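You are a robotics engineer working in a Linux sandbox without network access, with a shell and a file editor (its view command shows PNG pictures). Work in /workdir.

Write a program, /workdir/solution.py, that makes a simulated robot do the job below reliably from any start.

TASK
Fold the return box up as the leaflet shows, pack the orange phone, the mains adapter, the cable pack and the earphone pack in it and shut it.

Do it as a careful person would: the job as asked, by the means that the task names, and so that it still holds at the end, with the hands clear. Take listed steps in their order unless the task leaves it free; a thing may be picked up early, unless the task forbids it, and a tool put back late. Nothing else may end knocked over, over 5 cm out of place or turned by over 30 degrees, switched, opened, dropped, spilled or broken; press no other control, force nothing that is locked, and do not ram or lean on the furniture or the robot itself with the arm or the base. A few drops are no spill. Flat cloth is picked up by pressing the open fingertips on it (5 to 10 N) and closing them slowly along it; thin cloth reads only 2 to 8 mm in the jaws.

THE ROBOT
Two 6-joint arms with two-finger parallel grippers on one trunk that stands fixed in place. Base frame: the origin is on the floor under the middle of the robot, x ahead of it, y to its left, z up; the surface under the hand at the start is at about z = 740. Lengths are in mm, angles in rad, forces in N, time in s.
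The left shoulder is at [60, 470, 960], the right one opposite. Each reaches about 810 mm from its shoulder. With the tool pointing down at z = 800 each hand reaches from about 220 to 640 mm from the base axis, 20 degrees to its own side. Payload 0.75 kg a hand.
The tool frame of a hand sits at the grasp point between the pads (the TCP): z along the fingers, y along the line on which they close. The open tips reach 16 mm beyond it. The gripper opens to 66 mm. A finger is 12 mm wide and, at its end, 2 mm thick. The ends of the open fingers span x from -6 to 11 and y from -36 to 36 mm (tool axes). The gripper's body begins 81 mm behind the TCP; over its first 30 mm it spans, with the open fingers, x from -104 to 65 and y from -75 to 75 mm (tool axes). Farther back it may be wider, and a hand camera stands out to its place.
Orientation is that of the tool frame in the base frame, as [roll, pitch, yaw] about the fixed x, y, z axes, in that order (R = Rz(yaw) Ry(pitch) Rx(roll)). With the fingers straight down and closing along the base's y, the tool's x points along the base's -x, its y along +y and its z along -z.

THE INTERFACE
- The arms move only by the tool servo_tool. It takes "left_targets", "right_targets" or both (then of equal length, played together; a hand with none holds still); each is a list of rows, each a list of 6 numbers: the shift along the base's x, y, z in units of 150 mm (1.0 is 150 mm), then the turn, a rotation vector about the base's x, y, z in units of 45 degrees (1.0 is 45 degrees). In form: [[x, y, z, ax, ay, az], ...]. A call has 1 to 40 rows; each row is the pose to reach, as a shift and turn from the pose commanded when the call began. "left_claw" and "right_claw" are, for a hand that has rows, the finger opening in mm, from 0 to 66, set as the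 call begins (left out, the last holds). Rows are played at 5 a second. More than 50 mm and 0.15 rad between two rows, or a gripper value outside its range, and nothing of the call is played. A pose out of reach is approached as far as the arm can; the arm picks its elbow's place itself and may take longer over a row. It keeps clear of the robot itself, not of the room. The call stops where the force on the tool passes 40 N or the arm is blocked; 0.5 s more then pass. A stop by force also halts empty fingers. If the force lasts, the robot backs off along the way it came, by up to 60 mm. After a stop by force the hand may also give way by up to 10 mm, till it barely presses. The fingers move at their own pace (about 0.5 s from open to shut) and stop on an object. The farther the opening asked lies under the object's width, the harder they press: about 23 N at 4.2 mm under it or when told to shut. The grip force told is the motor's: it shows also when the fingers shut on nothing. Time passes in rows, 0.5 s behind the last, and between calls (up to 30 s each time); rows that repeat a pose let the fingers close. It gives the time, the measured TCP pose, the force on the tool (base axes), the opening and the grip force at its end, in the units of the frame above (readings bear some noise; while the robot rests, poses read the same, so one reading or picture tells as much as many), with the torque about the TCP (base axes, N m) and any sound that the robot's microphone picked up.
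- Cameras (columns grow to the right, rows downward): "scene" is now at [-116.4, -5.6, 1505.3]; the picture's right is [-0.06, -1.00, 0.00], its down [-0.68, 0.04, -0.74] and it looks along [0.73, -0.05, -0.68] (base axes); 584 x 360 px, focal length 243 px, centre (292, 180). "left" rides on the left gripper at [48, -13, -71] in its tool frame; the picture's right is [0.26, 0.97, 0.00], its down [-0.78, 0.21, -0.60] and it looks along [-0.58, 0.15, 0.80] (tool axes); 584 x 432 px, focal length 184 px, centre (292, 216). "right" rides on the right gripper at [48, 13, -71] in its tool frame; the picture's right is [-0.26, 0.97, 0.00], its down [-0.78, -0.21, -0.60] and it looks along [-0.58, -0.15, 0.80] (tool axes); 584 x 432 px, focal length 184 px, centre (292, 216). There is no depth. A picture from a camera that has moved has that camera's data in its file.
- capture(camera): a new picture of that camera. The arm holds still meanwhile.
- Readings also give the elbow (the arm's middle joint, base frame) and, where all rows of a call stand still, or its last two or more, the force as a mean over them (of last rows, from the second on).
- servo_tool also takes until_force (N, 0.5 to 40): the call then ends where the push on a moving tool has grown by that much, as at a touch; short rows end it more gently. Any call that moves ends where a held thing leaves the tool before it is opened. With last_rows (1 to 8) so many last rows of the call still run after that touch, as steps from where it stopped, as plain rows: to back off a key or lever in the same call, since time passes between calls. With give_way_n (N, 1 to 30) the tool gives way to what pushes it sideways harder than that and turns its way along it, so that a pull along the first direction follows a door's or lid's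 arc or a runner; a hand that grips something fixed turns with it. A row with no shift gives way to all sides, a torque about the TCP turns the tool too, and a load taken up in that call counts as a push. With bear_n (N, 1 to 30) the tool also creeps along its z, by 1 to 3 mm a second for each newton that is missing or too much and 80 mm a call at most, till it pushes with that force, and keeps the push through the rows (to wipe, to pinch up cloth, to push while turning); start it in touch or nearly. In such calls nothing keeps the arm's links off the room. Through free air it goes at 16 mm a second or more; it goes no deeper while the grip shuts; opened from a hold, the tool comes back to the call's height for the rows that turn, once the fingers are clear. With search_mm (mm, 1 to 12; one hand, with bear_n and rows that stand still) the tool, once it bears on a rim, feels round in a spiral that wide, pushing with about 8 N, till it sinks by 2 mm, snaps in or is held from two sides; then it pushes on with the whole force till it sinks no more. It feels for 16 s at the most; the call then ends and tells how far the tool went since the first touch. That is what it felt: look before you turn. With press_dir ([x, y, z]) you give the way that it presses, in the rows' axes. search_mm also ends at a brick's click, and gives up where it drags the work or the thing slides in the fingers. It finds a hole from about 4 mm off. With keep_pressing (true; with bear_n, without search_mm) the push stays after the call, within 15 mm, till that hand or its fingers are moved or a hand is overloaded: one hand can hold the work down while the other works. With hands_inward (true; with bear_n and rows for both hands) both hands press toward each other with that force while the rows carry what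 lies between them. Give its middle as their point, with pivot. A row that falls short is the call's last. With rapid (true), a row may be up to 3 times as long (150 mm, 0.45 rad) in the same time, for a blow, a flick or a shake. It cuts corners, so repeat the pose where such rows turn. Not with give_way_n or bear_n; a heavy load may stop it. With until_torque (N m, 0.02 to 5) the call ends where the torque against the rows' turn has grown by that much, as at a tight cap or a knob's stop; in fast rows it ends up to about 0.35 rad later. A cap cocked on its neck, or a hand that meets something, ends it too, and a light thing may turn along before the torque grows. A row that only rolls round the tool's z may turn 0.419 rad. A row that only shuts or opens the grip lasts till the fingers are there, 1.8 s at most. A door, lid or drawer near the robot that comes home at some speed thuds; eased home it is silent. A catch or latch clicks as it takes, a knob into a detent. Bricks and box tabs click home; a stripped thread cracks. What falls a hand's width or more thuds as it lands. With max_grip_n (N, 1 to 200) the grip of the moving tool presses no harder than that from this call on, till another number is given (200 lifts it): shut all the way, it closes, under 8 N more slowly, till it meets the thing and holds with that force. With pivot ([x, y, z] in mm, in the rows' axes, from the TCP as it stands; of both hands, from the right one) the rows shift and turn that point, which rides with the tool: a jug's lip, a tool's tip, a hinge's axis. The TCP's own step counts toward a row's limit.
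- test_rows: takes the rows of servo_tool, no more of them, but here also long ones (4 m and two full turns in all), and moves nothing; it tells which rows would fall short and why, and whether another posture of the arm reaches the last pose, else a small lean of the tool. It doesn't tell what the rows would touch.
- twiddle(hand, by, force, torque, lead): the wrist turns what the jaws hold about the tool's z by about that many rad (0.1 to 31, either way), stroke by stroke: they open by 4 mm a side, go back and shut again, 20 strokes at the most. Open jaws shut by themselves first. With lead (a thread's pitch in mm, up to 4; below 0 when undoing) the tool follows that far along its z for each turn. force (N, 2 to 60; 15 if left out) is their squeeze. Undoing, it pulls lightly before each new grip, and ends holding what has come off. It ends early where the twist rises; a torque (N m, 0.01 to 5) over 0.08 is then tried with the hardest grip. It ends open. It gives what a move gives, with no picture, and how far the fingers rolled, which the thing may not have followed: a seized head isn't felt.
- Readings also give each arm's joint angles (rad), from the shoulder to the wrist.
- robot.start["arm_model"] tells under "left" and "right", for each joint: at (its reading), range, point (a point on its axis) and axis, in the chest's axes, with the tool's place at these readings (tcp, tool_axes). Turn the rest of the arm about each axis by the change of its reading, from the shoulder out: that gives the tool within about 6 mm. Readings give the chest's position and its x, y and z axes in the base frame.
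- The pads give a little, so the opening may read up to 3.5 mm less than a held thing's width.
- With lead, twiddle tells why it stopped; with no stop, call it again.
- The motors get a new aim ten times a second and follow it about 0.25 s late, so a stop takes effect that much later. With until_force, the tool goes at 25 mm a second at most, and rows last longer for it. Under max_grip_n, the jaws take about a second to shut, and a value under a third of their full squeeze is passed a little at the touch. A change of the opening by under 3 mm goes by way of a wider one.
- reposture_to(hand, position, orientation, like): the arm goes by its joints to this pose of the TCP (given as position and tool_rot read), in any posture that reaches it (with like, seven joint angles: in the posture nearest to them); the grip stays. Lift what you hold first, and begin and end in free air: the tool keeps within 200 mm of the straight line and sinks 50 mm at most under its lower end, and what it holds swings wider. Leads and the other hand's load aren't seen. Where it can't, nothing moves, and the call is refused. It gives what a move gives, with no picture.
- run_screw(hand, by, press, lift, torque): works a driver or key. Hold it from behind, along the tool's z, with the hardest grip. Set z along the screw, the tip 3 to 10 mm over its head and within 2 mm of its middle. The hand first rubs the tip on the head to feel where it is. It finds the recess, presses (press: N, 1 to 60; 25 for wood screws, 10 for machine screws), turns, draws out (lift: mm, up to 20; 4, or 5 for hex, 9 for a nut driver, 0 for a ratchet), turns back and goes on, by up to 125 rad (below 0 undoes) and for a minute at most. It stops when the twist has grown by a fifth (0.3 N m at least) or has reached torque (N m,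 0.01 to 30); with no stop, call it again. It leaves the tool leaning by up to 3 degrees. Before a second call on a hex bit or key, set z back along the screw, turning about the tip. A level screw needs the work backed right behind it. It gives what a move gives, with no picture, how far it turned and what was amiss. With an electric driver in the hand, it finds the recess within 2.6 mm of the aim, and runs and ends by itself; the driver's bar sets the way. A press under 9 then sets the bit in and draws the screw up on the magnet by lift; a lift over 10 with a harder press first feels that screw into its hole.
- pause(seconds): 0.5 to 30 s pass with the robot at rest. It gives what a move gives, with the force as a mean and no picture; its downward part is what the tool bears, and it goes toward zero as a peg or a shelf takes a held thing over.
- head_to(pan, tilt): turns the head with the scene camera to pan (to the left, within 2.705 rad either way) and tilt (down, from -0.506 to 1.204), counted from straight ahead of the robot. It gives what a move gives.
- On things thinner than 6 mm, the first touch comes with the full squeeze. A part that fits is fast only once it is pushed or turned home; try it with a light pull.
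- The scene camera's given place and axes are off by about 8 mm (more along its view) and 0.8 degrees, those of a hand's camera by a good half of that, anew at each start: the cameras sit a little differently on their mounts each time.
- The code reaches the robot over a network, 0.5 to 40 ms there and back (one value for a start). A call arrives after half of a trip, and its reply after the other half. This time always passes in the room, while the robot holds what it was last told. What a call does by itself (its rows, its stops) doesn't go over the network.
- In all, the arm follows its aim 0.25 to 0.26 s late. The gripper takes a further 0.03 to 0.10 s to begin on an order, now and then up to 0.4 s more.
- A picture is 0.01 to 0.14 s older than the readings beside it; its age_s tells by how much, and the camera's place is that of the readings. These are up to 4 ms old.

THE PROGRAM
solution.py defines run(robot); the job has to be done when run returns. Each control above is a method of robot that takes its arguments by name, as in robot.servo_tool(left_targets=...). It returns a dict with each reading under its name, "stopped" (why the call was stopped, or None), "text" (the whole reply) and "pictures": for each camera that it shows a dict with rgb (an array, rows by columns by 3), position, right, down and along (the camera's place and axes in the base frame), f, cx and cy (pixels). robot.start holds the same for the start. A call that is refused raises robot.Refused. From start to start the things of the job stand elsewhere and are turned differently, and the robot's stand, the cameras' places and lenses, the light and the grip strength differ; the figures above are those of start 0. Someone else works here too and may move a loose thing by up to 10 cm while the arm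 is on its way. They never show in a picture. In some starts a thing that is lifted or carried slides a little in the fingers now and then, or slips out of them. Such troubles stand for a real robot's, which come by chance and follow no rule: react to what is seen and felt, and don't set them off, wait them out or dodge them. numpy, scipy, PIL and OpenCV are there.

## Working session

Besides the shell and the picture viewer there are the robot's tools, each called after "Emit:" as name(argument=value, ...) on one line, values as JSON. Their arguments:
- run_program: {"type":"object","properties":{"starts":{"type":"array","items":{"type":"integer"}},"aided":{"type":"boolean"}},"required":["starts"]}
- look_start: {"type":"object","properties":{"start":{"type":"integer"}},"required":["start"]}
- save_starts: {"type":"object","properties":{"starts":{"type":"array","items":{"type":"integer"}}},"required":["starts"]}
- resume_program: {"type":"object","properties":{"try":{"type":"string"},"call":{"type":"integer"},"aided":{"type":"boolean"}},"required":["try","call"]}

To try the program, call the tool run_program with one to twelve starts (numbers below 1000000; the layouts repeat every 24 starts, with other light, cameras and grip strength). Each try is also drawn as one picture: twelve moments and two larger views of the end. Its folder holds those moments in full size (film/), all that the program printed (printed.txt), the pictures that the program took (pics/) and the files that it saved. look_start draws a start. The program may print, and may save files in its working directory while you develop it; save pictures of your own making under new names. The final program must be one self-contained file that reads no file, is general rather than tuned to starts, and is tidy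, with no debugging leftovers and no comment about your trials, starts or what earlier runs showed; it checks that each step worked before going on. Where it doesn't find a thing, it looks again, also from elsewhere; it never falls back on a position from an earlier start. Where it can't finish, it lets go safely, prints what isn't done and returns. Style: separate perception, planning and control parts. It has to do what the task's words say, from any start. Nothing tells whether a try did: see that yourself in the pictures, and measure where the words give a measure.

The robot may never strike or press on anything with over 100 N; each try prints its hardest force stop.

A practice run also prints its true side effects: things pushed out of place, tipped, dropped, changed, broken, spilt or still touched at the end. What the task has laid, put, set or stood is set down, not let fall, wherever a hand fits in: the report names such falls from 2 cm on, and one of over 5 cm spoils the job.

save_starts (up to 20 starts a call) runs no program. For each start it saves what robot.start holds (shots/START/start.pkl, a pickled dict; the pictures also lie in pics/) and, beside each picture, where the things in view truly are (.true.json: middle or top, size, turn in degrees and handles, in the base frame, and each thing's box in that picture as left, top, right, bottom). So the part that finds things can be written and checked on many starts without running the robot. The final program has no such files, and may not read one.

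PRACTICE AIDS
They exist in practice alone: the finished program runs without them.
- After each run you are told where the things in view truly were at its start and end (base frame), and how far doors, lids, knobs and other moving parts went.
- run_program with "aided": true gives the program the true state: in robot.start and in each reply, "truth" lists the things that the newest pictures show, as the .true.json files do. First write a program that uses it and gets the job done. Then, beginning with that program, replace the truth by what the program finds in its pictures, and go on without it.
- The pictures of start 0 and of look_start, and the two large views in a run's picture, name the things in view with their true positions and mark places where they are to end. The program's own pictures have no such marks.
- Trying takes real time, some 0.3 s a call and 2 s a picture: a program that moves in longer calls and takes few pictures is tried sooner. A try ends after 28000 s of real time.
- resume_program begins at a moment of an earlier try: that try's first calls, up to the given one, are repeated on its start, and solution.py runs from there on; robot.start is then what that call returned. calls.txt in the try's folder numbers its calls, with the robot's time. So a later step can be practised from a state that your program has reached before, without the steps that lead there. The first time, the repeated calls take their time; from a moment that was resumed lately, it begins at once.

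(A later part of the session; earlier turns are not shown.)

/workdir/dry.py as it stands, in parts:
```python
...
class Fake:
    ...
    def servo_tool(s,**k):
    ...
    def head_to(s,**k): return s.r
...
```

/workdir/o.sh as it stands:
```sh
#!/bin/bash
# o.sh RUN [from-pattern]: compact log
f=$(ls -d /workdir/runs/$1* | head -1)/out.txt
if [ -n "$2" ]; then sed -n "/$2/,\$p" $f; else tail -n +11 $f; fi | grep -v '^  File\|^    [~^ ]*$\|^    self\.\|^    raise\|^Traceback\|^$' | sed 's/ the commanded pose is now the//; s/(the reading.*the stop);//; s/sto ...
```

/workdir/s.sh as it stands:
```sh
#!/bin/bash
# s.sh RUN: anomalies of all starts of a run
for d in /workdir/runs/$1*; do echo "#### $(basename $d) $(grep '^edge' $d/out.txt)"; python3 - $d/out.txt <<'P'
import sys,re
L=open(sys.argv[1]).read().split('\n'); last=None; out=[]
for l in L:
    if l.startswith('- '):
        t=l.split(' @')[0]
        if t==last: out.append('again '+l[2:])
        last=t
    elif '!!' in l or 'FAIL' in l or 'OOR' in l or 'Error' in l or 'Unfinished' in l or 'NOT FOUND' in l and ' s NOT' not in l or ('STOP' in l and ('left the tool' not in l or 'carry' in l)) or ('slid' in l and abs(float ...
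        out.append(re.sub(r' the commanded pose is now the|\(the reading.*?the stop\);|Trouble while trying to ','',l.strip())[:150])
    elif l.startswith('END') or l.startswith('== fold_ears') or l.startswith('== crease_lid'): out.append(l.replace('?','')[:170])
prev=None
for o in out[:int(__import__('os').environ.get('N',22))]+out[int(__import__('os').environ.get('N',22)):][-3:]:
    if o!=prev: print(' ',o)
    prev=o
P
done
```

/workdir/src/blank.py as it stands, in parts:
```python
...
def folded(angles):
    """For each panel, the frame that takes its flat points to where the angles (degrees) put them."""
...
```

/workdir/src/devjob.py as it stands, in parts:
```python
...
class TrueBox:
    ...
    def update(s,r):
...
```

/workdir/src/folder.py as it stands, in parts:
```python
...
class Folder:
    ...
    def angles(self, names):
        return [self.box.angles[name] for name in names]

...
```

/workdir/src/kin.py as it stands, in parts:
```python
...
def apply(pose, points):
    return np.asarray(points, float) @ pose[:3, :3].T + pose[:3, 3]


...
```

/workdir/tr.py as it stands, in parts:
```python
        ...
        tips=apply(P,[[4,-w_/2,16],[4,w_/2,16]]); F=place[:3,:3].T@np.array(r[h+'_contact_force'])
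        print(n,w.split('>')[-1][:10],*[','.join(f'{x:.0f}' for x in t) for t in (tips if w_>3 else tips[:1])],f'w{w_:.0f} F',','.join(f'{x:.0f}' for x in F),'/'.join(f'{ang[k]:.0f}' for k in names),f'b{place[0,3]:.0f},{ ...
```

Emit:
run_program(starts=[120,105,111,112,100,117], aided=true)

```text
start 120: the program ran to its end; ended at 1242 s after 802 calls; force stops 0; side effects: none; picture: runs/080_start120/film.png
truly, at the start (base frame, mm): return box middle [408.0, 26.0, 741.0], turned 165.0 degrees; orange phone middle [404.0, 377.0, 748.0], turned 114.0 degrees; return box inside top [408.0, 24.0, 743.0], turned 165.0 degrees; mains adapter middle [635.0, 276.0, 751.0], turned 11.0 degrees; cable pack middle [383.0, -351.0, 750.0], turned -24.0 degrees; earphone pack middle [629.0, -350.0, 749.0], turned 174.0 degrees; return box lid middle [359.0, -160.0, 741.0], turned to -0.0 degrees (shut 90.0, open 0.0); return box left lid wing middle [468.0, -192.0, 741.0], turned to 0.0 degrees (shut 90.0, open 0.0); return box back wall middle [383.0, -69.0, 741.0], turned to -0.0 degrees (shut 90.0, open 0.0); return box lid flap middle [337.0, -246.0, 741.0], turned to 0.0 degrees (shut 90.0, open 0.0); return box left back ear middle [503.0, -100.0, 741.0], turned to 0.0 degrees (shut 90.0, open 0.0); return box right lid wing middle [249.0, -134.0, 741.0], turned to 0.0 degrees (shut 90.0, open 0.0); return box right back ear middle [264.0, -38.0, 741.0], turned to 0.0 degrees (shut 90.0, open 0.0); return box left side middle [528.0, -5.0, 741.0], turned to 0.0 degrees (shut 90.0, open 0.0); return box right front ear middle [314.0, 154.0, 741.0], turned to -0.0 degrees (shut 90.0, open 0.0); return box right side middle [288.0, 57.0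, 741.0], turned to 0.0 degrees (shut 90.0, open 0.0)
truly, at the end (base frame, mm): return box middle [384.0, 7.0, 741.0], turned -179.0 degrees; return box wall top middle [383.0, 78.0, 791.0], turned to 81.3 degrees (shut 90.0, open 0.0); return box front wall middle [383.0, 82.0, 766.0], turned to 89.5 degrees (shut 90.0, open 0.0); return box inner wall middle [383.0, 74.0, 767.0], turned to 97.8 degrees (shut 90.0, open 0.0); return box back wall middle [386.0, -68.0, 766.0], turned to 87.5 degrees (shut 90.0, open 0.0); return box lid flap middle [383.0, 70.0, 769.0], turned to 86.6 degrees (shut 90.0, open 0.0)
truly, parts that move: return box lid turns from 90 (shut) to 0 (open) degrees: -0 at the start, -0.3 to 93.2 on the way, 93.2 at the end; return box left lid wing turns from 90 (shut) to 0 (open) degrees: 0 at the start, 0 to 172 on the way, 99.9 at the end; return box back wall turns from 90 (shut) to 0 (open) degrees: -0 at the start, -0.6 to 90.5 on the way, 87.5 at the end; return box lid flap turns from 90 (shut) to 0 (open) degrees: 0 at the start, 0 to 119.9 on the way, 86.6 at the end; return box left back ear turns from 90 (shut) to 0 (open) degrees: 0 at the start, -23.8 to 156.4 on the way, 89.4 at the end; return box right lid wing turns from 90 (shut) to 0 (open) degrees: 0 at the start, 0 to 172 on the way, 100.1 at the end; return box right back ear turns from 90 (shut) to 0 (open) degrees: 0 at the start, -29.3 to 156 on the way, 89.4 at the end; return box left side turns from 90 (shut) to 0 (open) degrees: 0 at the start, 0 to 144.9 on the way, 89.6 at the end

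start 105: the program ran to its end; ended at 1406 s after 898 calls; force stops 3, the hardest at 40 N; side effects: none; picture: runs/080_start105/film.png
truly, at the start (base frame, mm): return box middle [463.0, -105.0, 741.0], turned 2.0 degrees; orange phone middle [497.0, 301.0, 748.0], turned 38.0 degrees; return box inside top [463.0, -103.0, 743.0], turned 2.0 degrees; mains adapter middle [315.0, 342.0, 751.0], turned 132.0 degrees; cable pack middle [650.0, -376.0, 750.0], turned 33.0 degrees; earphone pack middle [321.0, -376.0, 749.0], turned -45.0 degrees; return box left lid wing middle [343.0, 87.0, 741.0], turned to 0.0 degrees (shut 90.0, open 0.0); return box left back ear middle [336.0, -11.0, 741.0], turned to 0.0 degrees (shut 90.0, open 0.0); return box lid middle [456.0, 88.0, 741.0], turned to 0.0 degrees (shut 90.0, open 0.0); return box lid flap middle [453.0, 177.0, 741.0], turned to 0.0 degrees (shut 90.0, open 0.0); return box back wall middle [460.0, -6.0, 741.0], turned to -0.0 degrees (shut 90.0, open 0.0); return box left side middle [340.0, -109.0, 741.0], turned to 0.0 degrees (shut 90.0, open 0.0); return box right lid wing middle [569.0, 95.0, 741.0], turned to 0.0 degrees (shut 90.0, open 0.0); return box left front ear middle [343.0, -209.0, 741.0], turned to -0.0 degrees (shut 90.0, open 0.0); return box wall top middle [468.0, -231.0, 741.0], turned to -0.0 degrees (shut 90.0, open 0.0); return box right back ear middle [583.0, -2.0, 741.0], turned to 0.0 degrees (shut 90.0, open 0.0)
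truly, at the end (base frame, mm): return box middle [391.0, -28.0, 741.0], turned 9.0 degrees; orange phone middle [423.0, -45.0, 751.0], turned 95.0 degrees; mains adapter middle [341.0, -58.0, 754.0], turned -84.0 degrees; cable pack middle [427.0, 2.0, 753.0], turned -176.0 degrees; earphone pack middle [348.0, -9.0, 752.0], turned -166.0 degrees; return box left front ear middle [334.0, -108.0, 765.0], turned to 89.6 degrees (shut 90.0, open 0.0); return box wall top middle [402.0, -98.0, 791.0], turned to 80.7 degrees (shut 90.0, open 0.0); return box lid middle [378.0, 58.0, 847.0], turned to 52.7 degrees (shut 90.0, open 0.0); return box front wall middle [403.0, -101.0, 766.0], turned to 89.5 degrees (shut 90.0, open 0.0); return box inner wall middle [402.0, -94.0, 768.0], turned to 98.4 degrees (shut 90.0, open 0.0); return box right lid wing middle [470.0, 54.0, 845.0], turned to 100.7 degrees (shut 90.0, open 0.0); return box left lid wing middle [291.0, 26.0, 845.0], turned to 100.9 degrees (shut 90.0, open 0.0); return box back wall middle [377.0, 61.0, 761.0], turned to 51.9 degrees (shut 90.0, open 0.0); return box left side middle [294.0, -43.0, 766.0], turned to 91.6 degrees (shut 90.0, open 0.0)
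truly, parts that move: return box left lid wing turns from 90 (shut) to 0 (open) degrees: 0 at the start, 0 to 172 on the way, 100.9 at the end; return box left back ear turns from 90 (shut) to 0 (open) degrees: 0 at the start, -32 to 165.7 on the way, 113.8 at the end; return box lid turns from 90 (shut) to 0 (open) degrees: 0 at the start, -0.9 to 90.9 on the way, 52.7 at the end; return box lid flap turns from 90 (shut) to 0 (open) degrees: 0 at the start, 0 to 142.5 on the way, 80.5 at the end; return box back wall turns from 90 (shut) to 0 (open) degrees: -0 at the start, -0.8 to 90.7 on the way, 51.9 at the end; return box left side turns from 90 (shut) to 0 (open) degrees: 0 at the start, 0 to 147.8 on the way, 91.6 at the end; return box right lid wing turns from 90 (shut) to 0 (open) degrees: 0 at the start, 0 to 172 on the way, 100.7 at the end; return box left front ear turns from 90 (shut) to 0 (open) degrees: -0 at the start, -32.1 to 145.4 on the way, 89.6 at the end

start 111: the program ran to its end; ended at 710 s after 517 calls; force stops 0; side effects: none; picture: runs/080_start111/film.png
truly, at the start (base frame, mm): return box middle [398.0, -25.0, 741.0], turned 9.0 degrees; orange phone middle [464.0, 307.0, 748.0], turned -92.0 degrees; return box inside top [397.0, -23.0, 743.0], turned 9.0 degrees; mains adapter middle [344.0, 356.0, 751.0], turned 96.0 degrees; cable pack middle [437.0, -404.0, 750.0], turned -6.0 degrees; earphone pack middle [316.0, -311.0, 749.0], turned 17.0 degrees; return box back wall middle [383.0, 72.0, 741.0], turned to -0.0 degrees (shut 90.0, open 0.0); return box lid middle [368.0, 165.0, 741.0], turned to 0.0 degrees (shut 90.0, open 0.0); return box left back ear middle [261.0, 53.0, 741.0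], turned to 0.0 degrees (shut 90.0, open 0.0); return box left lid wing middle [256.0, 151.0, 741.0], turned to 0.0 degrees (shut 90.0, open 0.0); return box left front ear middle [291.0, -143.0, 741.0], turned to -0.0 degrees (shut 90.0, open 0.0); return box lid flap middle [355.0, 253.0, 741.0], turned to 0.0 degrees (shut 90.0, open 0.0); return box left side middle [276.0, -44.0, 741.0], turned to 0.0 degrees (shut 90.0, open 0.0); return box right lid wing middle [480.0, 185.0, 741.0], turned to 0.0 degrees (shut 90.0, open 0.0); return box right back ear middle [505.0, 91.0, 741.0], turned to 0.0 degrees (shut 90.0, open 0.0); return box front wall middle [413.0, -123.0, 741.0], turned to -0.0 degrees (shut 90.0, open 0.0)
truly, at the end (base frame, mm): return box middle [408.0, -32.0, 741.0], turned -1.0 degrees; return box inside top [408.0, -30.0, 743.0], turned -1.0 degrees; cable pack middle [437.0, -404.0, 750.0], turned -6.0 degrees; earphone pack middle [316.0, -311.0, 749.0], turned 17.0 degrees; return box wall top middle [406.0, -135.0, 784.0], turned to 42.9 degrees (shut 90.0, open 0.0); return box lid middle [412.0, 160.0, 742.0], turned to -0.5 degrees (shut 90.0, open 0.0); return box inner wall middle [406.0, -111.0, 792.0], turned to 72.7 degrees (shut 90.0, open 0.0); return box front wall middle [406.0, -121.0, 761.0], turned to 53.4 degrees (shut 90.0, open 0.0); return box left front ear middle [335.0, -104.0, 768.0], turned to 84.4 degrees (shut 90.0, open 0.0); return box right lid wing middle [525.0, 161.0, 742.0], turned to 0.2 degrees (shut 90.0, open 0.0); return box back wall middle [410.0, 67.0, 742.0], turned to 0.3 degrees (shut 90.0, open 0.0); return box left back ear middle [336.0, 42.0, 768.0], turned to 86.5 degrees (shut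 90.0, open 0.0)
truly, parts that move: return box back wall turns from 90 (shut) to 0 (open) degrees: -0 at the start, -1.7 to 1.8 on the way, 0.3 at the end; return box lid turns from 90 (shut) to 0 (open) degrees: 0 at the start, -0.6 to 1.1 on the way, -0.5 at the end; return box left back ear turns from 90 (shut) to 0 (open) degrees: 0 at the start, -27.8 to 152.1 on the way, 86.5 at the end; return box left lid wing turns from 90 (shut) to 0 (open) degrees: 0 at the start, 0 to 0.4 on the way, 0.4 at the end; return box left front ear turns from 90 (shut) to 0 (open) degrees: -0 at the start, -27.8 to 145.2 on the way, 84.4 at the end; return box lid flap turns from 90 (shut) to 0 (open) degrees: 0 at the start, 0 to 1.4 on the way, 1.2 at the end; return box left side turns from 90 (shut) to 0 (open) degrees: 0 at the start, 0 to 146.3 on the way, 87 at the end; return box right lid wing turns from 90 (shut) to 0 (open) degrees: 0 at the start, 0 to 0.3 on the way, 0.2 at the end

start 112: the program ran to its end; ended at 1129 s after 727 calls; force stops 1, the hardest at 40 N; side effects: none; picture: runs/080_start112/film.png
truly, at the start (base frame, mm): return box middle [431.0, -62.0, 741.0], turned -168.0 degrees; orange phone middle [480.0, 218.0, 748.0], turned 98.0 degrees; return box inside top [431.0, -64.0, 743.0], turned -168.0 degrees; mains adapter middle [717.0, 221.0, 751.0], turned 128.0 degrees; cable pack middle [409.0, -435.0, 750.0], turned -44.0 degrees; earphone pack middle [313.0, -386.0, 749.0], turned 146.0 degrees; return box inner wall middle [398.0, 89.0, 741.0], turned to -0.0 degrees (shut 90.0, open 0.0); return box wall top middle [404.0, 62.0, 741.0], turned to -0.0 degrees (shut 90.0, open 0.0); return box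 front wall middle [410.0, 35.0, 741.0], turned to -0.0 degrees (shut 90.0, open 0.0); return box right front ear middle [289.0, 9.0, 741.0], turned to -0.0 degrees (shut 90.0, open 0.0); return box lid flap middle [491.0, -337.0, 741.0], turned to 0.0 degrees (shut 90.0, open 0.0); return box lid middle [472.0, -250.0, 741.0], turned to 0.0 degrees (shut 90.0, open 0.0); return box right side middle [310.0, -88.0, 741.0], turned to 0.0 degrees (shut 90.0, open 0.0); return box right lid wing middle [362.0, -277.0, 741.0], turned to 0.0 degrees (shut 90.0, open 0.0); return box left front ear middle [530.0, 62.0, 741.0], turned to -0.0 degrees (shut 90.0, open 0.0); return box left lid wing middle [583.0, -229.0, 741.0], turned to 0.0 degrees (shut 90.0, open 0.0)
truly, at the end (base frame, mm): return box middle [378.0, 3.0, 741.0], turned -180.0 degrees; return box wall top middle [378.0, 74.0, 791.0], turned to 83.5 degrees (shut 90.0, open 0.0); return box front wall middle [378.0, 77.0, 766.0], turned to 89.4 degrees (shut 90.0, open 0.0); return box inner wall middle [378.0, 70.0, 767.0], turned to 95.6 degrees (shut 90.0, open 0.0); return box lid flap middle [378.0, 65.0, 770.0], turned to 87.2 degrees (shut 90.0, open 0.0); return box back wall middle [379.0, -72.0, 766.0], turned to 87.5 degrees (shut 90.0, open 0.0)
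truly, parts that move: return box inner wall turns from 90 (shut) to 0 (open) degrees: -0 at the start, -0 to 101.5 on the way, 95.6 at the end; return box wall top turns from 90 (shut) to 0 (open) degrees: -0 at the start, -0 to 97.4 on the way, 83.5 at the end; return box front wall turns from 90 (shut) to 0 (open) degrees: -0 at the start, -0.1 to 91.6 on the way, 89.4 at the end; return box right front ear turns from 90 (shut) to 0 (open) degrees: -0 at the start, -28.3 to 147 on the way, 89.6 at the end; return box lid flap turns from 90 (shut) to 0 (open) degrees: 0 at the start, 0 to 125.4 on the way, 87.2 at the end; return box lid turns from 90 (shut) to 0 (open) degrees: 0 at the start, -0.8 to 92.9 on the way, 92.5 at the end; return box right side turns from 90 (shut) to 0 (open) degrees: 0 at the start, 0 to 147 on the way, 89.6 at the end; return box right lid wing turns from 90 (shut) to 0 (open) degrees: 0 at the start, 0 to 172 on the way, 100.4 at the end

start 100: the program ran to its end; ended at 739 s after 525 calls; force stops 1, the hardest at 40 N; side effects: none; picture: runs/080_start100/film.png
truly, at the start (base frame, mm): return box middle [424.0, -19.0, 741.0], turned 152.0 degrees; orange phone middle [578.0, 271.0, 748.0], turned -153.0 degrees; return box inside top [423.0, -21.0, 743.0], turned 152.0 degrees; mains adapter middle [377.0, 377.0, 751.0], turned 133.0 degrees; cable pack middle [654.0, -306.0, 750.0], turned -124.0 degrees; earphone pack middle [296.0, -370.0, 749.0], turned 92.0 degrees; return box lid middle [333.0, -189.0, 741.0], turned to -0.0 degrees (shut 90.0, open 0.0); return box back wall middle [377.0, -107.0, 741.0], turned to -0.0 degrees (shut 90.0, open 0.0); return box left lid wing middle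 [432.0, -245.0, 741.0], turned to 0.0 degrees (shut 90.0, open 0.0); return box left back ear middle [487.0, -164.0, 741.0], turned to 0.0 degrees (shut 90.0, open 0.0); return box lid flap middle [291.0, -267.0, 741.0], turned to 0.0 degrees (shut 90.0, open 0.0); return box right front ear middle [362.0, 127.0, 741.0], turned to -0.0 degrees (shut 90.0, open 0.0); return box right lid wing middle [232.0, -138.0, 741.0], turned to 0.0 degrees (shut 90.0, open 0.0); return box right back ear middle [269.0, -48.0, 741.0], turned to 0.0 degrees (shut 90.0, open 0.0); return box right side middle [315.0, 39.0, 741.0], turned to 0.0 degrees (shut 90.0, open 0.0); return box left side middle [533.0, -78.0, 741.0], turned to 0.0 degrees (shut 90.0, open 0.0)
truly, at the end (base frame, mm): return box middle [416.0, -9.0, 741.0], turned 177.0 degrees; orange phone middle [578.0, 271.0, 748.0], turned -153.0 degrees; return box inside top [416.0, -11.0, 743.0], turned 177.0 degrees; cable pack middle [654.0, -306.0, 750.0], turned -124.0 degrees; earphone pack middle [296.0, -370.0, 749.0], turned 92.0 degrees; return box lid flap middle [399.0, -290.0, 742.0], turned to 0.1 degrees (shut 90.0, open 0.0); return box right lid wing middle [292.0, -197.0, 742.0], turned to 0.1 degrees (shut 90.0, open 0.0); return box lid middle [405.0, -201.0, 742.0], turned to -0.1 degrees (shut 90.0, open 0.0); return box left lid wing middle [517.0, -211.0, 742.0], turned to 0.1 degrees (shut 90.0, open 0.0); return box wall top middle [423.0, 94.0, 784.0], turned to 36.5 degrees (shut 90.0, open 0.0); return box inner wall middle [421.0, 73.0, 798.0], turned to 64.5 degrees (shut 90.0, open 0.0); return box back wall middle [410.0, -108.0, 742.0], turned to 0.1 degrees (shut 90.0, open 0.0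); return box right back ear middle [338.0, -76.0, 768.0], turned to 87.9 degrees (shut 90.0, open 0.0); return box left back ear middle [486.0, -84.0, 769.0], turned to 89.6 degrees (shut 90.0, open 0.0)
truly, parts that move: return box lid turns from 90 (shut) to 0 (open) degrees: -0 at the start, -0.3 to 1.5 on the way, -0.1 at the end; return box back wall turns from 90 (shut) to 0 (open) degrees: -0 at the start, -0.4 to 4.5 on the way, 0.1 at the end; return box left lid wing turns from 90 (shut) to 0 (open) degrees: 0 at the start, 0 to 0.1 on the way, 0.1 at the end; return box left back ear turns from 90 (shut) to 0 (open) degrees: 0 at the start, -22.7 to 155.5 on the way, 89.6 at the end; return box lid flap turns from 90 (shut) to 0 (open) degrees: 0 at the start, 0 to 0.2 on the way, 0.1 at the end; return box right front ear turns from 90 (shut) to 0 (open) degrees: -0 at the start, -26.9 to 148.4 on the way, 85.7 at the end; return box right lid wing turns from 90 (shut) to 0 (open) degrees: 0 at the start, 0 to 0.1 on the way, 0.1 at the end; return box right back ear turns from 90 (shut) to 0 (open) degrees: 0 at the start, -26.8 to 153.5 on the way, 87.9 at the end

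start 117: the program ran to its end; ended at 755 s after 552 calls; force stops 0; side effects: none; picture: runs/080_start117/film.png
truly, at the start (base frame, mm): return box middle [417.0, 4.0, 741.0], turned 179.0 degrees; orange phone middle [276.0, 238.0, 748.0], turned 0.0 degrees; return box inside top [417.0, 2.0, 743.0], turned 179.0 degrees; mains adapter middle [376.0, 264.0, 751.0], turned 45.0 degrees; cable pack middle [525.0, -358.0, 750.0], turned -6.0 degrees; earphone pack middle [333.0, -378.0, 749.0], turned 145.0 degrees; return box inner wall middle [420.0, 158.0, 741.0], turned to -0.0 degrees (shut 90.0, open 0.0); return box wall top middle [419.0, 131.0, 741.0], turned to -0.0 degrees (shut 90.0, open 0.0); return box front wall middle [419.0, 103.0, 741.0], turned to -0.0 degrees (shut 90.0, open 0.0); return box right front ear middle [295.0, 106.0, 741.0], turned to -0.0 degrees (shut 90.0, open 0.0); return box lid flap middle [412.0, -277.0, 741.0], turned to 0.0 degrees (shut 90.0, open 0.0); return box lid middle [413.0, -188.0, 741.0], turned to 0.0 degrees (shut 90.0, open 0.0); return box left lid wing middle [526.0, -193.0, 741.0], turned to 0.0 degrees (shut 90.0, open 0.0); return box left front ear middle [542.0, 102.0, 741.0], turned to -0.0 degrees (shut 90.0, open 0.0); return box right side middle [293.0, 6.0, 741.0], turned to 0.0 degrees (shut 90.0, open 0.0); return box left side middle [541.0, 2.0, 741.0], turned to 0.0 degrees (shut 90.0, open 0.0)
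truly, at the end (base frame, mm): return box middle [403.0, 28.0, 741.0], turned 178.0 degrees; return box inside top [403.0, 27.0, 743.0], turned 178.0 degrees; mains adapter middle [492.0, 296.0, 751.0], turned 45.0 degrees; cable pack middle [525.0, -358.0, 750.0], turned -6.0 degrees; earphone pack middle [333.0, -378.0, 749.0], turned 145.0 degrees; return box lid flap middle [393.0, -253.0, 742.0], turned to 1.4 degrees (shut 90.0, open 0.0); return box right lid wing middle [283.0, -163.0, 742.0], turned to 0.2 degrees (shut 90.0, open 0.0); return box lid middle [396.0, -164.0, 742.0], turned to -0.4 degrees (shut 90.0, open 0.0); return box wall top middle [407.0, 131.0, 784.0], turned to 42.2 degrees (shut 90.0, open 0.0); return box inner wall middle [406.0, 107.0, 793.0], turned to 72.5 degrees (shut 90.0, open 0.0); return box left lid wing middle [509.0, -171.0, 742.0], turned to 0.2 degrees (shut 90.0, open 0.0); return box back wall middle [400.0, -70.0, 742.0], turned to 0.3 degrees (shut 90.0, open 0.0); return box right back ear middle [327.0, -41.0, 768.0], turned to 86.7 degrees (shut 90.0, open 0.0)
truly, parts that move: return box inner wall turns from 90 (shut) to 0 (open) degrees: -0 at the start, -0 to 124.4 on the way, 72.5 at the end; return box wall top turns from 90 (shut) to 0 (open) degrees: -0 at the start, -0 to 97.4 on the way, 42.2 at the end; return box front wall turns from 90 (shut) to 0 (open) degrees: -0 at the start, -0.1 to 93.6 on the way, 87.3 at the end; return box right front ear turns from 90 (shut) to 0 (open) degrees: -0 at the start, -27 to 147.7 on the way, 84.8 at the end; return box lid flap turns from 90 (shut) to 0 (open) degrees: 0 at the start, 0 to 1.4 on the way, 1.4 at the end; return box lid turns from 90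 (shut) to 0 (open) degrees: 0 at the start, -1.3 to 4 on the way, -0.4 at the end; return box left lid wing turns from 90 (shut) to 0 (open) degrees: 0 at the start, 0 to 0.2 on the way, 0.2 at the end; return box left front ear turns from 90 (shut) to 0 (open) degrees: -0 at the start, -21.6 to 148.1 on the way, 84.7 at the end
```

```bash
cd /workdir; N=14 ./s.sh 080; grep -n "heard" runs/080*/out.txt | cut -c1-120
```

```text
#### 080_start100 edge 246 home 412.0 lid 400.0
  == fold_ears call 238 clock 377 [428 -11 175.9] NS85 NFE86 NBE89 FS84 FFE86 FBE90
  again lock the front wall @344
  again lock the front wall @405
  again lock the front wall @466
  !! lock the front wall: the inner wall does not come in
  !516 STOP stopped in row 3 (left hand): the force on the tool passed its limit at 40 N (the readings
  !! While drawing back: stopped in row 3 (left hand): the force on the tool passed its limit at 40 N  measured one
  raise Unfinished(f"could not {task}")
  job.Unfinished: could not lock the front wall
  END [416 -9 176.6] FW53 WT36 IW64 NS85 NFE86 NBE88 FS84 FFE86 FBE90
  END ora[-145. -289.    6.] mai[  62. -383.   10.] cab[-255.  282.    8.] ear[ 99. 367.   8.]
#### 080_start105 edge 256 home 392.0 lid 410.0
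  again make room for the blank @42
  item mains l NOT FOUND [0.4]
  item mains l NOT FOUND [0.49]
  !! make room for the blank: the mains adapter is not where it was
  again make room for the blank @53
  again lay the blank straight @83
  == fold_ears call 298 clock 455 [394 9 1.3] NS86 NFE84 NBE89 FS86 FFE88 FBE89
  == crease_lid call 568 clock 841 [413 -131 359.2] FW90 WT81 IW98 flap69 NS89 NFE90 NBE89 nw101 FS89 FFE90 FBE89 fw101
  !! raise the back wall: the lid does not lift
  again raise the back wall @641
  again pack the cable pack @720
  !822 STOP stopped in row 4 (right hand): the arm was blocked (hand on something outside); the comman shut>press_lid
  !! shut the box: stopped in row 4 (right hand): the arm was blocked (hand on something outside); measured one
  again shut the box @830
  job.Unfinished: could not shut the box
  END [390 -18 9.2] FW90 WT81 IW98 BW68 lid53 flap80 NS92 NFE90 NBE114 nw104 FS92 FFE90 FBE99 fw101
  END ora[-29. -32.  10.] mai[ 54. -31.  12.] cab[-40.  14.  12.] ear[40. 16. 10.]
#### 080_start111 edge 220 home 398.0 lid 398.0
  == fold_ears call 253 clock 388 [406 10 0.0] NS85 NFE84 NBE88 FS85 FFE86 FBE91
  again lock the front wall @361
  !! lock the front wall: the inner wall does not come in
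  again lock the front wall @408
  !! lock the front wall: the inner wall does not come in
  again lock the front wall @465
  !! lock the front wall: the inner wall does not come in
  raise Unfinished(f"could not {task}")
  job.Unfinished: could not lock the front wall
  END [408 -32 358.9] FW53 WT43 IW73 flap1 NS87 NFE84 NBE86 FS87 FFE90 FBE90
  END ora[-92. 401.   6.] mai[ 71. 387.  10.] cab[ -36. -371.    8.] ear[  86. -281.    8.]
#### 080_start112 edge 249 home 416.0 lid 404.0
  == fold_ears call 251 clock 388 [427 -2 178.0] NS85 NFE85 NBE90 FS85 FFE87 FBE90
  !346 STOP stopped in row 1 (right hand): the force on the tool passed its limit at 40 N (the reading fold_front>seat_tabs
  !! lock the front wall: stopped in row 1 (right hand): the force on the tool passed its limit at 40 N  measured one
  == crease_lid call 522 clock 764 [414 118 179.1] FW90 WT81 IW98 flap68 NS89 NFE90 NBE89 nw101 FS89 FFE90 FBE90 fw99
  again pack the mains adapter @646
  END [378 3 180.3] FW89 WT84 IW96 BW88 lid92 flap87 NS90 NFE90 NBE89 nw100 FS90 FFE90 FBE89 fw99
  END ora[ 29. -18.  10.] mai[-59. -21.  12.] cab[38. 42. 12.] ear[-45.  41.  10.]
#### 080_start117 edge 216 home 398.0 lid 398.0
  again make room for the blank @42
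  item mains l NOT FOUND [0.56]
  item mains l NOT FOUND [0.61, 0.08, 0.16]
  !! make room for the blank: the mains adapter is not where it was
  again make room for the blank @53
  item mains l NOT FOUND [0.58]
  == fold_ears call 275 clock 421 [399 -1 177.5] NS85 NFE84 NBE88 FS84 FFE85 FBE91
  again lock the front wall @382
  again lock the front wall @443
  !! lock the front wall: the inner wall does not come in
  again lock the front wall @499
  !! lock the front wall: the inner wall does not come in
  raise Unfinished(f"could not {task}")
  job.Unfinished: could not lock the front wall
  END [403 38 177.8] FW87 WT42 IW72 BW-2 flap1 NS89 NFE85 NBE87 FS89 FFE85 FBE90
  END ora[ 142. -281.    6.] mai[ -79. -261.   10.] cab[-137.  391.    8.] ear[ 54. 419.   8.]
#### 080_start120 edge 245 home 412.0 lid 400.0
  == fold_ears call 324 clock 486 [415 7 179.1] NS85 NFE85 NBE90 FS84 FFE87 FBE90
  == crease_lid call 597 clock 879 [407 129 182.3] FW90 WT82 IW97 flap68 NS89 NFE90 NBE90 nw101 FS89 FFE90 FBE90 fw100
  again pack the mains adapter @721
  END [384 7 181.1] FW90 WT81 IW98 BW88 lid93 flap87 NS90 NFE90 NBE89 nw100 FS90 FFE90 FBE89 fw100
  END ora[ 30. -13.  10.] mai[-56. -20.  12.] cab[40. 44. 12.] ear[-39.  38.  10.]
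runs/080_start105/out.txt:75:  !401 heard click, click fold_front>seat_tabs
runs/080_start112/out.txt:57:  !346 heard click, click fold_front>seat_tabs
runs/080_start120/out.txt:63:  !425 heard click, click fold_front>seat_tabs
```

```bash
cd /workdir && sed -i "s/'\/'.join(f'{ang\[k\]:.0f}' for k in names),/'\/'.join(f'{ang[k]:.0f}' for k in names),('t%.1f,%.1f'%tuple(apply(folded(ang)['inner wall'],[0,-176.3,0])[1:]) if 'inner wall' in names else ''),/" tr.py; for a in "080_start100 322 338 left" "080_start111 338 355 right" "080_start117 360 376 left" "080_start120 418 426 left" "080_start112 340 347 left"; do echo $a; python tr.py $a FW WT IW NS FS; done
```

```text
080_start100 322 338 left
322 roll_front 0,-45,10 0,-77,11 w32 F 12,-9,6 88/83/72/89/89 t-48.1,8.5 b430,-13
323 roll_front -1,-46,3 -1,-78,5 w32 F 14,-11,3 88/82/74/89/89 t-48.4,8.6 b430,-13
324 roll_front -0,-48,2 -0,-75,3 w27 F -16,15,3 88/83/76/89/89 t-50.7,7.4 b430,-13
325 roll_front -0,-51,3 0,-76,4 w25 F 10,-9,1 88/80/84/89/89 t-54.1,6.3 b430,-12
326 roll_front 0,-53,3 0,-75,4 w22 F 2,-0,-5 89/80/86/89/89 t-56.0,5.7 b430,-12
327 roll_front 1,-56,4 1,-74,5 w18 F 8,-7,-0 89/70/99/88/88 t-58.8,6.1 b430,-11
328 roll_front 1,-56,4 1,-74,5 w18 F -5,8,-5 89/72/98/88/88 t-59.2,5.9 b430,-11
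329 roll_front 1,-60,5 1,-75,6 w15 F -18,20,-8 90/70/105/88/88 t-63.3,5.4 b430,-11
330 roll_front 1,-63,7 1,-75,8 w13 F 12,-12,2 90/70/109/88/88 t-66.2,5.2 b429,-11
331 roll_front 1,-63,8 1,-76,9 w14 F -15,17,-7 90/70/109/88/88 t-66.2,5.2 b429,-10
332 seat_tabs 1,-65,9 1,-73,10 w9 F -8,10,-5 90/69/111/88/88 t-67.5,5.1 b429,-10
333 seat_tabs 1,-65,9 1,-74,9 w9 F 0,2,-0 90/69/111/88/88 t-67.5,5.2 b429,-11
334 seat_tabs -0,-56,9 -1,-80,10 w24 F -6,7,-1 89/68/101/88/88 t-58.7,6.5 b429,-11
335 seat_tabs 1,-59,61 1,-83,61 w24 F -2,0,-6 53/46/64/85/84 t-57.6,59.0 b429,-11
336 seat_tabs -2,-67,67 w0 F 9,-9,1 53/46/64/85/84 t-57.6,59.0 b429,-11
337 seat_tabs -1,-66,65 w0 F -3,1,-6 51/46/64/85/84 t-60.0,59.6 b429,-11
338 seat_tabs -1,-69,65 w0 F -13,13,-4 51/46/64/85/84 t-60.0,59.6 b429,-11
080_start111 338 355 right
338 roll_front 1,-77,18 1,-44,17 w32 F 11,-10,6 88/97/50/90/90 t-42.0,10.3 b408,11
339 roll_front -1,-76,14 -1,-44,13 w32 F 3,-1,7 88/97/52/90/90 t-43.9,8.9 b408,11
340 roll_front 0,-79,5 0,-47,3 w32 F 4,-3,4 89/97/58/90/90 t-47.9,6.7 b408,11
341 roll_front 0,-76,3 0,-49,2 w26 F -7,8,5 89/97/62/90/90 t-50.4,5.5 b408,11
342 roll_front 0,-76,3 0,-52,2 w24 F -16,19,-8 89/89/73/90/90 t-53.1,5.4 b408,11
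343 roll_front 1,-76,5 1,-58,4 w18 F 6,-7,0 89/75/96/88/88 t-59.7,5.4 b409,11
344 roll_front 1,-76,5 1,-58,5 w18 F -5,8,-6 89/75/95/88/88 t-59.4,5.4 b408,11
345 roll_front 0,-78,6 1,-64,6 w14 F 4,-4,1 90/70/109/88/88 t-66.2,5.2 b408,11
346 roll_front 0,-78,6 0,-64,6 w14 F 7,-7,1 90/70/109/88/88 t-66.1,5.2 b408,11
347 roll_front 1,-79,7 1,-65,6 w14 F -4,5,-6 90/70/109/88/88 t-66.1,5.2 b408,11
348 roll_front 3,-77,11 4,-66,11 w11 F -14,20,-8 90/70/109/88/88 t-66.3,5.2 b408,11
349 seat_tabs 4,-75,12 4,-67,12 w8 F -3,8,-4 90/70/110/88/88 t-67.5,5.0 b408,11
350 seat_tabs 3,-76,12 3,-67,11 w9 F -2,5,2 90/71/109/88/88 t-67.5,5.0 b408,11
351 seat_tabs 0,-84,11 0,-60,10 w24 F -7,9,-1 90/70/109/88/88 t-66.2,5.2 b408,11
352 seat_tabs 5,-86,64 5,-62,64 w24 F 4,-2,-6 90/70/109/88/88 t-66.2,5.2 b408,11
353 seat_tabs 1,-69,65 w0 F 12,-13,0 90/70/109/88/88 t-66.2,5.2 b408,11
354 seat_tabs -1,-68,65 w0 F 2,-2,-6 90/70/109/88/88 t-66.1,5.2 b408,11
355 seat_tabs -0,-71,64 w0 F -13,14,-2 90/70/109/88/88 t-66.1,5.2 b408,11
080_start117 360 376 left
360 roll_front 1,-44,17 1,-76,19 w32 F 9,-8,7 88/96/51/90/90 t-42.1,10.4 b401,-2
361 roll_front 0,-44,10 -0,-76,12 w32 F 7,-4,6 88/96/55/90/90 t-45.4,8.2 b401,-2
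362 roll_front -1,-44,7 -1,-76,8 w32 F -1,4,6 88/96/56/90/90 t-45.7,8.0 b401,-2
363 roll_front -0,-50,4 -1,-76,5 w27 F 7,-7,0 88/87/73/89/89 t-51.3,6.5 b402,-2
364 roll_front 0,-51,3 0,-76,4 w24 F 10,-11,6 89/88/74/89/89 t-52.7,5.8 b402,-2
365 roll_front 1,-53,3 1,-76,4 w23 F -15,19,-2 89/87/76/89/89 t-53.8,5.5 b402,-2
366 roll_front 1,-57,3 1,-76,4 w19 F -11,14,-3 89/78/90/89/89 t-57.8,5.4 b402,-2
367 roll_front 1,-60,8 1,-75,9 w15 F 11,-13,1 89/72/102/88/88 t-61.9,5.4 b402,-0
368 roll_front 1,-60,8 1,-75,8 w15 F -1,5,-6 89/72/102/88/88 t-61.9,5.4 b401,-0
369 roll_front 1,-65,8 1,-75,9 w10 F -14,19,-10 90/70/109/88/88 t-66.1,5.2 b402,-1
370 seat_tabs 1,-66,8 1,-75,9 w8 F -8,12,-10 90/70/110/88/88 t-67.5,5.0 b402,-1
371 seat_tabs 1,-66,8 1,-75,9 w9 F -2,4,3 90/71/109/88/88 t-67.5,5.0 b402,-1
372 seat_tabs -1,-59,8 -1,-83,9 w24 F -1,2,-0 90/70/108/88/88 t-66.0,5.2 b402,-1
373 seat_tabs 0,-61,61 -0,-85,61 w24 F 2,-1,-6 90/70/108/88/88 t-65.9,5.2 b402,-1
374 seat_tabs 1,-66,68 w0 F -4,4,-4 90/70/108/88/88 t-65.9,5.2 b402,-1
375 seat_tabs 1,-70,67 w0 F 2,-1,-5 90/70/108/88/88 t-65.8,5.2 b402,-1
376 seat_tabs 0,-73,67 w0 F -8,9,-3 90/70/108/88/88 t-65.8,5.2 b402,-1
080_start120 418 426 left
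418 roll_front 2,-62,6 1,-72,6 w10 F 9,-11,0 90/74/106/89/88 t-67.5,4.7 b417,9
419 roll_front 2,-62,6 2,-72,7 w10 F -13,17,-11 90/74/106/89/88 t-67.4,4.6 b417,9
420 seat_tabs 2,-63,6 2,-71,7 w8 F -10,14,-5 90/74/107/89/88 t-67.5,4.7 b417,9
421 seat_tabs 2,-62,6 2,-72,6 w9 F -6,10,1 90/74/106/89/88 t-67.4,4.7 b417,9
422 seat_tabs -1,-56,5 -2,-80,6 w24 F -8,11,-2 90/76/103/89/88 t-66.4,4.5 b417,9
423 seat_tabs 4,-57,62 3,-81,62 w24 F 1,-0,-5 90/76/103/89/88 t-66.4,4.5 b417,9
424 seat_tabs -2,-65,66 w0 F 10,-9,1 90/76/103/89/89 t-66.4,4.4 b417,9
425 seat_tabs -2,-65,66 w0 F 1,-1,-6 90/82/97/89/89 t-66.4,3.7 b417,9
426  -3,-65,98 w0 F 2,-2,-6 90/82/97/89/89 t-66.4,3.7 b417,9
080_start112 340 347 left
340 roll_front -0,-43,8 -0,-70,9 w27 F -10,13,6 89/97/62/90/90 t-50.6,5.5 b429,-3
341 roll_front -1,-45,9 -1,-69,9 w24 F -17,24,-7 89/93/68/90/90 t-51.8,5.4 b428,-3
342 roll_front -1,-49,10 -1,-68,10 w19 F -17,23,-8 89/81/85/89/89 t-56.5,5.4 b428,-3
343 roll_front -0,-56,11 -0,-70,12 w14 F -5,5,-0 90/78/102/89/89 t-66.4,4.3 b428,-2
344 roll_front 1,-59,11 1,-73,11 w14 F -8,10,-6 90/80/100/89/89 t-67.5,3.9 b428,-2
345 roll_front 1,-59,11 1,-70,11 w10 F -15,22,-11 90/80/100/89/89 t-67.5,3.9 b427,-2
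346 seat_tabs 1,-59,11 1,-68,11 w8 F 10,-11,0 90/80/100/89/89 t-67.5,3.9 b427,-1
347  1,-55,12 0,-73,13 w18 F 10,-10,-0 90/80/99/89/89 t-66.3,4.0 b427,-1
```

```bash
cd /workdir && cp solution.py dev_solution.py && cat > solution.py <<'E'
import sys; sys.path.insert(0,'/workdir/src')
from devjob import *
def run(robot):
    B=TrueBox(); B.update(robot.start); h='right'
    def step(tag,rows,**k):
        r=robot.servo_tool(**{h+'_targets':[list(np.array(x,float)/[150,150,150,45,45,45]) for x in rows]},**k); B.update(r)
        print(tag,np.round(r[h+'_position'],1),np.round(r[h+'_contact_force']),r[h+'_gripper_width'],r[h+'_finger_force'],[round(B.angles[n],1) for n in FRONT],apply(folded(B.angles)['inner wall'],[0,-176.3,0])[1:].round(1),r.get('heard'),r['stopped'])
    step('light',[[0]*6]*3,right_claw=0,max_grip_n=5)
    for i in range(7): step('down',[[0,0,-2,0,0,0],[0,0,-5,0,0,0]])
    step('open',[[0]*6]*3,right_claw=24,max_grip_n=200)
    robot.head_to(pan=2.0,tilt=-0.5)
E
```

```text
(no output)
```

Emit:
resume_program(try="080_start111", call=349, aided=true)

```text
start 111: the program ran to its end; ended at 509 s after 10 calls; force stops 0; side effects: rb box is still touched; picture: runs/081_start111/film.png
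truly, at the start (base frame, mm): return box middle [398.0, -25.0, 741.0], turned 9.0 degrees; orange phone middle [464.0, 307.0, 748.0], turned -92.0 degrees; return box inside top [397.0, -23.0, 743.0], turned 9.0 degrees; mains adapter middle [344.0, 356.0, 751.0], turned 96.0 degrees; cable pack middle [437.0, -404.0, 750.0], turned -6.0 degrees; earphone pack middle [316.0, -311.0, 749.0], turned 17.0 degrees; return box back wall middle [383.0, 72.0, 741.0], turned to -0.0 degrees (shut 90.0, open 0.0); return box lid middle [368.0, 165.0, 741.0], turned to 0.0 degrees (shut 90.0, open 0.0); return box left back ear middle [261.0, 53.0, 741.0], turned to 0.0 degrees (shut 90.0, open 0.0); return box left lid wing middle [256.0, 151.0, 741.0], turned to 0.0 degrees (shut 90.0, open 0.0); return box left front ear middle [291.0, -143.0, 741.0], turned to -0.0 degrees (shut 90.0, open 0.0); return box lid flap middle [355.0, 253.0, 741.0], turned to 0.0 degrees (shut 90.0, open 0.0); return box left side middle [276.0, -44.0, 741.0], turned to 0.0 degrees (shut 90.0, open 0.0); return box right lid wing middle [480.0, 185.0, 741.0], turned to 0.0 degrees (shut 90.0, open 0.0); return box right back ear middle [505.0, 91.0, 741.0], turned to 0.0 degrees (shut 90.0, open 0.0); return box front wall middle [413.0, -123.0, 741.0], turned to -0.0 degrees (shut 90.0, open 0.0)
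truly, at the end (base frame, mm): return box middle [409.0, 12.0, 741.0], turned 1.0 degrees; orange phone middle [508.0, 367.0, 748.0], turned -137.0 degrees; return box inside top [409.0, 13.0, 743.0], turned 1.0 degrees; mains adapter middle [344.0, 356.0, 751.0], turned 96.0 degrees; cable pack middle [437.0, -404.0, 750.0], turned -6.0 degrees; earphone pack middle [316.0, -311.0, 749.0], turned 17.0 degrees; return box front wall middle [410.0, -63.0, 766.0], turned to 89.5 degrees (shut 90.0, open 0.0); return box inner wall middle [410.0, -56.0, 768.0], turned to 101.0 degrees (shut 90.0, open 0.0); return box wall top middle [410.0, -59.0, 791.0], turned to 78.0 degrees (shut 90.0, open 0.0); return box back wall middle [408.0, 110.0, 741.0], turned to 0.2 degrees (shut 90.0, open 0.0); return box right back ear middle [480.0, 83.0, 766.0], turned to 90.7 degrees (shut 90.0, open 0.0); return box left front ear middle [340.0, -60.0, 767.0], turned to 89.6 degrees (shut 90.0, open 0.0); return box left back ear middle [336.0, 83.0, 766.0], turned to 87.5 degrees (shut 90.0, open 0.0); return box right side middle [509.0, 13.0, 766.0], turned to 88.7 degrees (shut 90.0, open 0.0); return box left side middle [309.0, 10.0, 766.0], turned to 88.7 degrees (shut 90.0, open 0.0); return box lid middle [406.0, 204.0, 742.0], turned to -0.1 degrees (shut 90.0, open 0.0)
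truly, parts that move: return box back wall turns from 90 (shut) to 0 (open) degrees: -0 at the start, -0.3 to 1.7 on the way, 0.2 at the end; return box lid turns from 90 (shut) to 0 (open) degrees: 0 at the start, -0.3 to 0.1 on the way, -0.1 at the end; return box left back ear turns from 90 (shut) to 0 (open) degrees: 0 at the start, -27.8 to 152.1 on the way, 87.5 at the end; return box left lid wing turns from 90 (shut) to 0 (open) degrees: 0 at the start, 0 to 0.2 on the way, 0.2 at the end; return box left front ear turns from 90 (shut) to 0 (open) degrees: -0 at the start, -27.8 to 145.2 on the way, 89.6 at the end; return box lid flap turns from 90 (shut) to 0 (open) degrees: 0 at the start, 0 to 0.2 on the way, 0.2 at the end; return box left side turns from 90 (shut) to 0 (open) degrees: 0 at the start, 0 to 146.3 on the way, 88.7 at the end; return box right lid wing turns from 90 (shut) to 0 (open) degrees: 0 at the start, 0 to 0.3 on the way, 0.2 at the end
light [409.2 -62.7 770.8] [14. 18. -3.] 9.3 7.0 [89.9, 70.6, 109.5] [-67.5   5. ] None None
down [409.2 -62.7 770.3] [12. 17.  0.] 9.3 6.2 [89.9, 70.7, 109.4] [-67.5   5. ] None None
down [409.2 -62.6 770.2] [5. 8. 0.] 9.3 6.4 [89.9, 70.8, 109.3] [-67.5   5. ] None None
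down [409.5 -62.2 770. ] [3. 5. 4.] 9.3 7.2 [90.0, 71.3, 108.8] [-67.5   4.9] None None
down [410.5 -62.  768.9] [2. 5. 6.] 9.0 6.6 [90.4, 76.5, 103.9] [-67.5   4.3] None None
down [411.4 -61.7 768.3] [-2.  0.  8.] 9.3 7.1 [90.5, 76.7, 103.7] [-67.5   4.3] None None
down [413.8 -61.5 766.4] [-3. -1.  8.] 9.3 6.1 [90.5, 77.5, 102.8] [-67.4   4.2] None None
down [415.5 -61.6 763.7] [-1. -0. 10.] 9.3 5.9 [90.4, 78.2, 102.2] [-67.4   4.1] None None
open [415.8 -61.5 760.7] [-1. -1.  8.] 24.1 0.0 [89.6, 78.0, 101.0] [-66.4   4.2] None None
```

```bash
cd /workdir && cp dev_solution.py solution.py; python tr.py 080_start111 376 402 right FW WT IW NS FS | awk 'NR%2==0'; echo;  python tr.py 080_start100 360 396 left FW WT IW NS FS | awk 'NR%2==0'; ./o.sh 080_start111 "lock the front" | sed -n 5,9p
```

```text
377 roll_front -1,-92,40 -1,-46,81 w62 F -3,0,4 90/70/108/88/88 t-65.4,5.2 b411,9
379 roll_front 0,-79,35 -0,-33,76 w62 F 10,-10,3 90/70/108/88/88 t-65.4,5.2 b411,9
381 roll_front -1,-78,34 -2,-31,66 w57 F 12,-15,2 90/56/64/88/88 t-27.6,29.9 b411,9
383 roll_front -1,-79,34 -2,-37,50 w45 F 8,-17,1 90/56/64/88/88 t-27.6,29.9 b411,10
385 roll_front 2,-81,26 2,-42,35 w40 F 10,-13,3 85/58/67/86/86 t-32.4,29.7 b411,10
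387 roll_front 2,-80,23 2,-46,28 w34 F 6,-7,4 88/62/74/86/86 t-36.4,20.7 b411,10
389 roll_front 3,-82,21 2,-47,24 w35 F 9,-11,3 87/64/78/87/87 t-39.9,17.1 b412,10
391 roll_front 2,-81,21 1,-49,20 w32 F 13,-15,3 88/66/81/87/87 t-43.1,14.2 b412,11
393 roll_front 1,-81,8 1,-49,6 w32 F 12,-14,4 88/69/83/88/88 t-46.0,11.7 b412,11
395 roll_front 2,-80,3 2,-53,2 w27 F -7,5,7 88/57/98/88/87 t-48.8,11.7 b412,11
397 roll_front 1,-79,3 1,-57,2 w23 F -18,21,-10 90/39/120/88/88 t-52.8,11.5 b412,11
399 roll_front 1,-79,5 1,-58,4 w22 F -19,27,-15 90/35/124/88/88 t-53.9,11.3 b409,8
401  1,-79,10 2,-58,9 w21 F -2,2,-8 90/35/125/88/88 t-54.0,11.2 b409,3

361 roll_front 0,-65,70 0,-111,29 w62 F -2,1,4 48/46/64/85/84 t-63.2,60.5 b432,-8
363 roll_front -0,-52,67 0,-97,26 w62 F -1,0,-3 50/46/64/85/84 t-61.4,60.1 b432,-8
365 roll_front 0,-49,70 1,-95,29 w62 F -6,1,-7 56/46/64/85/84 t-55.5,58.6 b432,-8
367 roll_front 0,-44,74 1,-90,32 w62 F 0,-3,-7 65/46/64/85/84 t-46.3,55.3 b432,-8
369 roll_front 1,-38,76 0,-85,34 w63 F 7,-7,1 75/45/64/84/84 t-37.1,50.6 b432,-8
371 roll_front -1,-34,75 -0,-81,33 w62 F 10,-9,6 80/45/64/84/84 t-32.5,47.0 b432,-8
373 roll_front -1,-30,66 -1,-77,34 w57 F 10,-9,2 86/45/64/84/84 t-27.6,42.3 b432,-8
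375 roll_front -0,-35,51 0,-77,35 w45 F 10,-10,2 87/45/64/84/84 t-27.5,42.3 b432,-8
377 roll_front 0,-42,33 0,-81,24 w40 F 11,-8,3 87/50/83/85/85 t-35.6,24.3 b432,-8
379 roll_front 0,-44,29 -0,-80,24 w36 F 12,-9,5 88/51/86/85/85 t-38.2,20.6 b432,-8
381 roll_front -0,-47,26 -0,-79,23 w33 F 12,-9,5 88/53/92/86/86 t-42.2,16.5 b432,-8
383 roll_front 1,-46,19 1,-78,20 w32 F 13,-13,3 88/58/92/87/87 t-45.7,13.3 b432,-8
385 roll_front -1,-45,9 -1,-77,11 w32 F 0,1,4 88/61/92/87/87 t-47.2,12.0 b432,-8
387 roll_front 1,-48,2 1,-75,4 w27 F -12,11,8 88/61/96/87/87 t-50.0,10.5 b432,-8
389 roll_front 1,-53,3 1,-75,4 w23 F -7,8,1 89/63/100/88/88 t-54.6,8.2 b432,-8
391 roll_front 3,-63,4 3,-77,5 w14 F -16,18,-7 90/67/109/88/88 t-64.4,5.6 b433,-9
393 seat_tabs 4,-66,6 4,-75,7 w9 F -18,19,-3 90/69/111/88/88 t-67.5,5.2 b431,-7
395 seat_tabs 3,-58,7 3,-82,8 w24 F 7,-3,-2 89/68/102/88/88 t-59.7,6.3 b431,-7
  !343 STOP row 1 (right hand): the held thing left the tool; fold_front>roll_front
  !345 STOP row 1 (right hand): the held thing left the tool; fold_front>roll_front
  !346 STOP row 1 (right hand): the held thing left the tool; fold_front>roll_front
  361s 329/0.95 e4,-3,0.2 FW90?:86 WT70:46~4 IW108?:61~5 NS88?:86 NFE90?:82 FS88?:92 FFE90?:88 
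- lock the front wall @361
```

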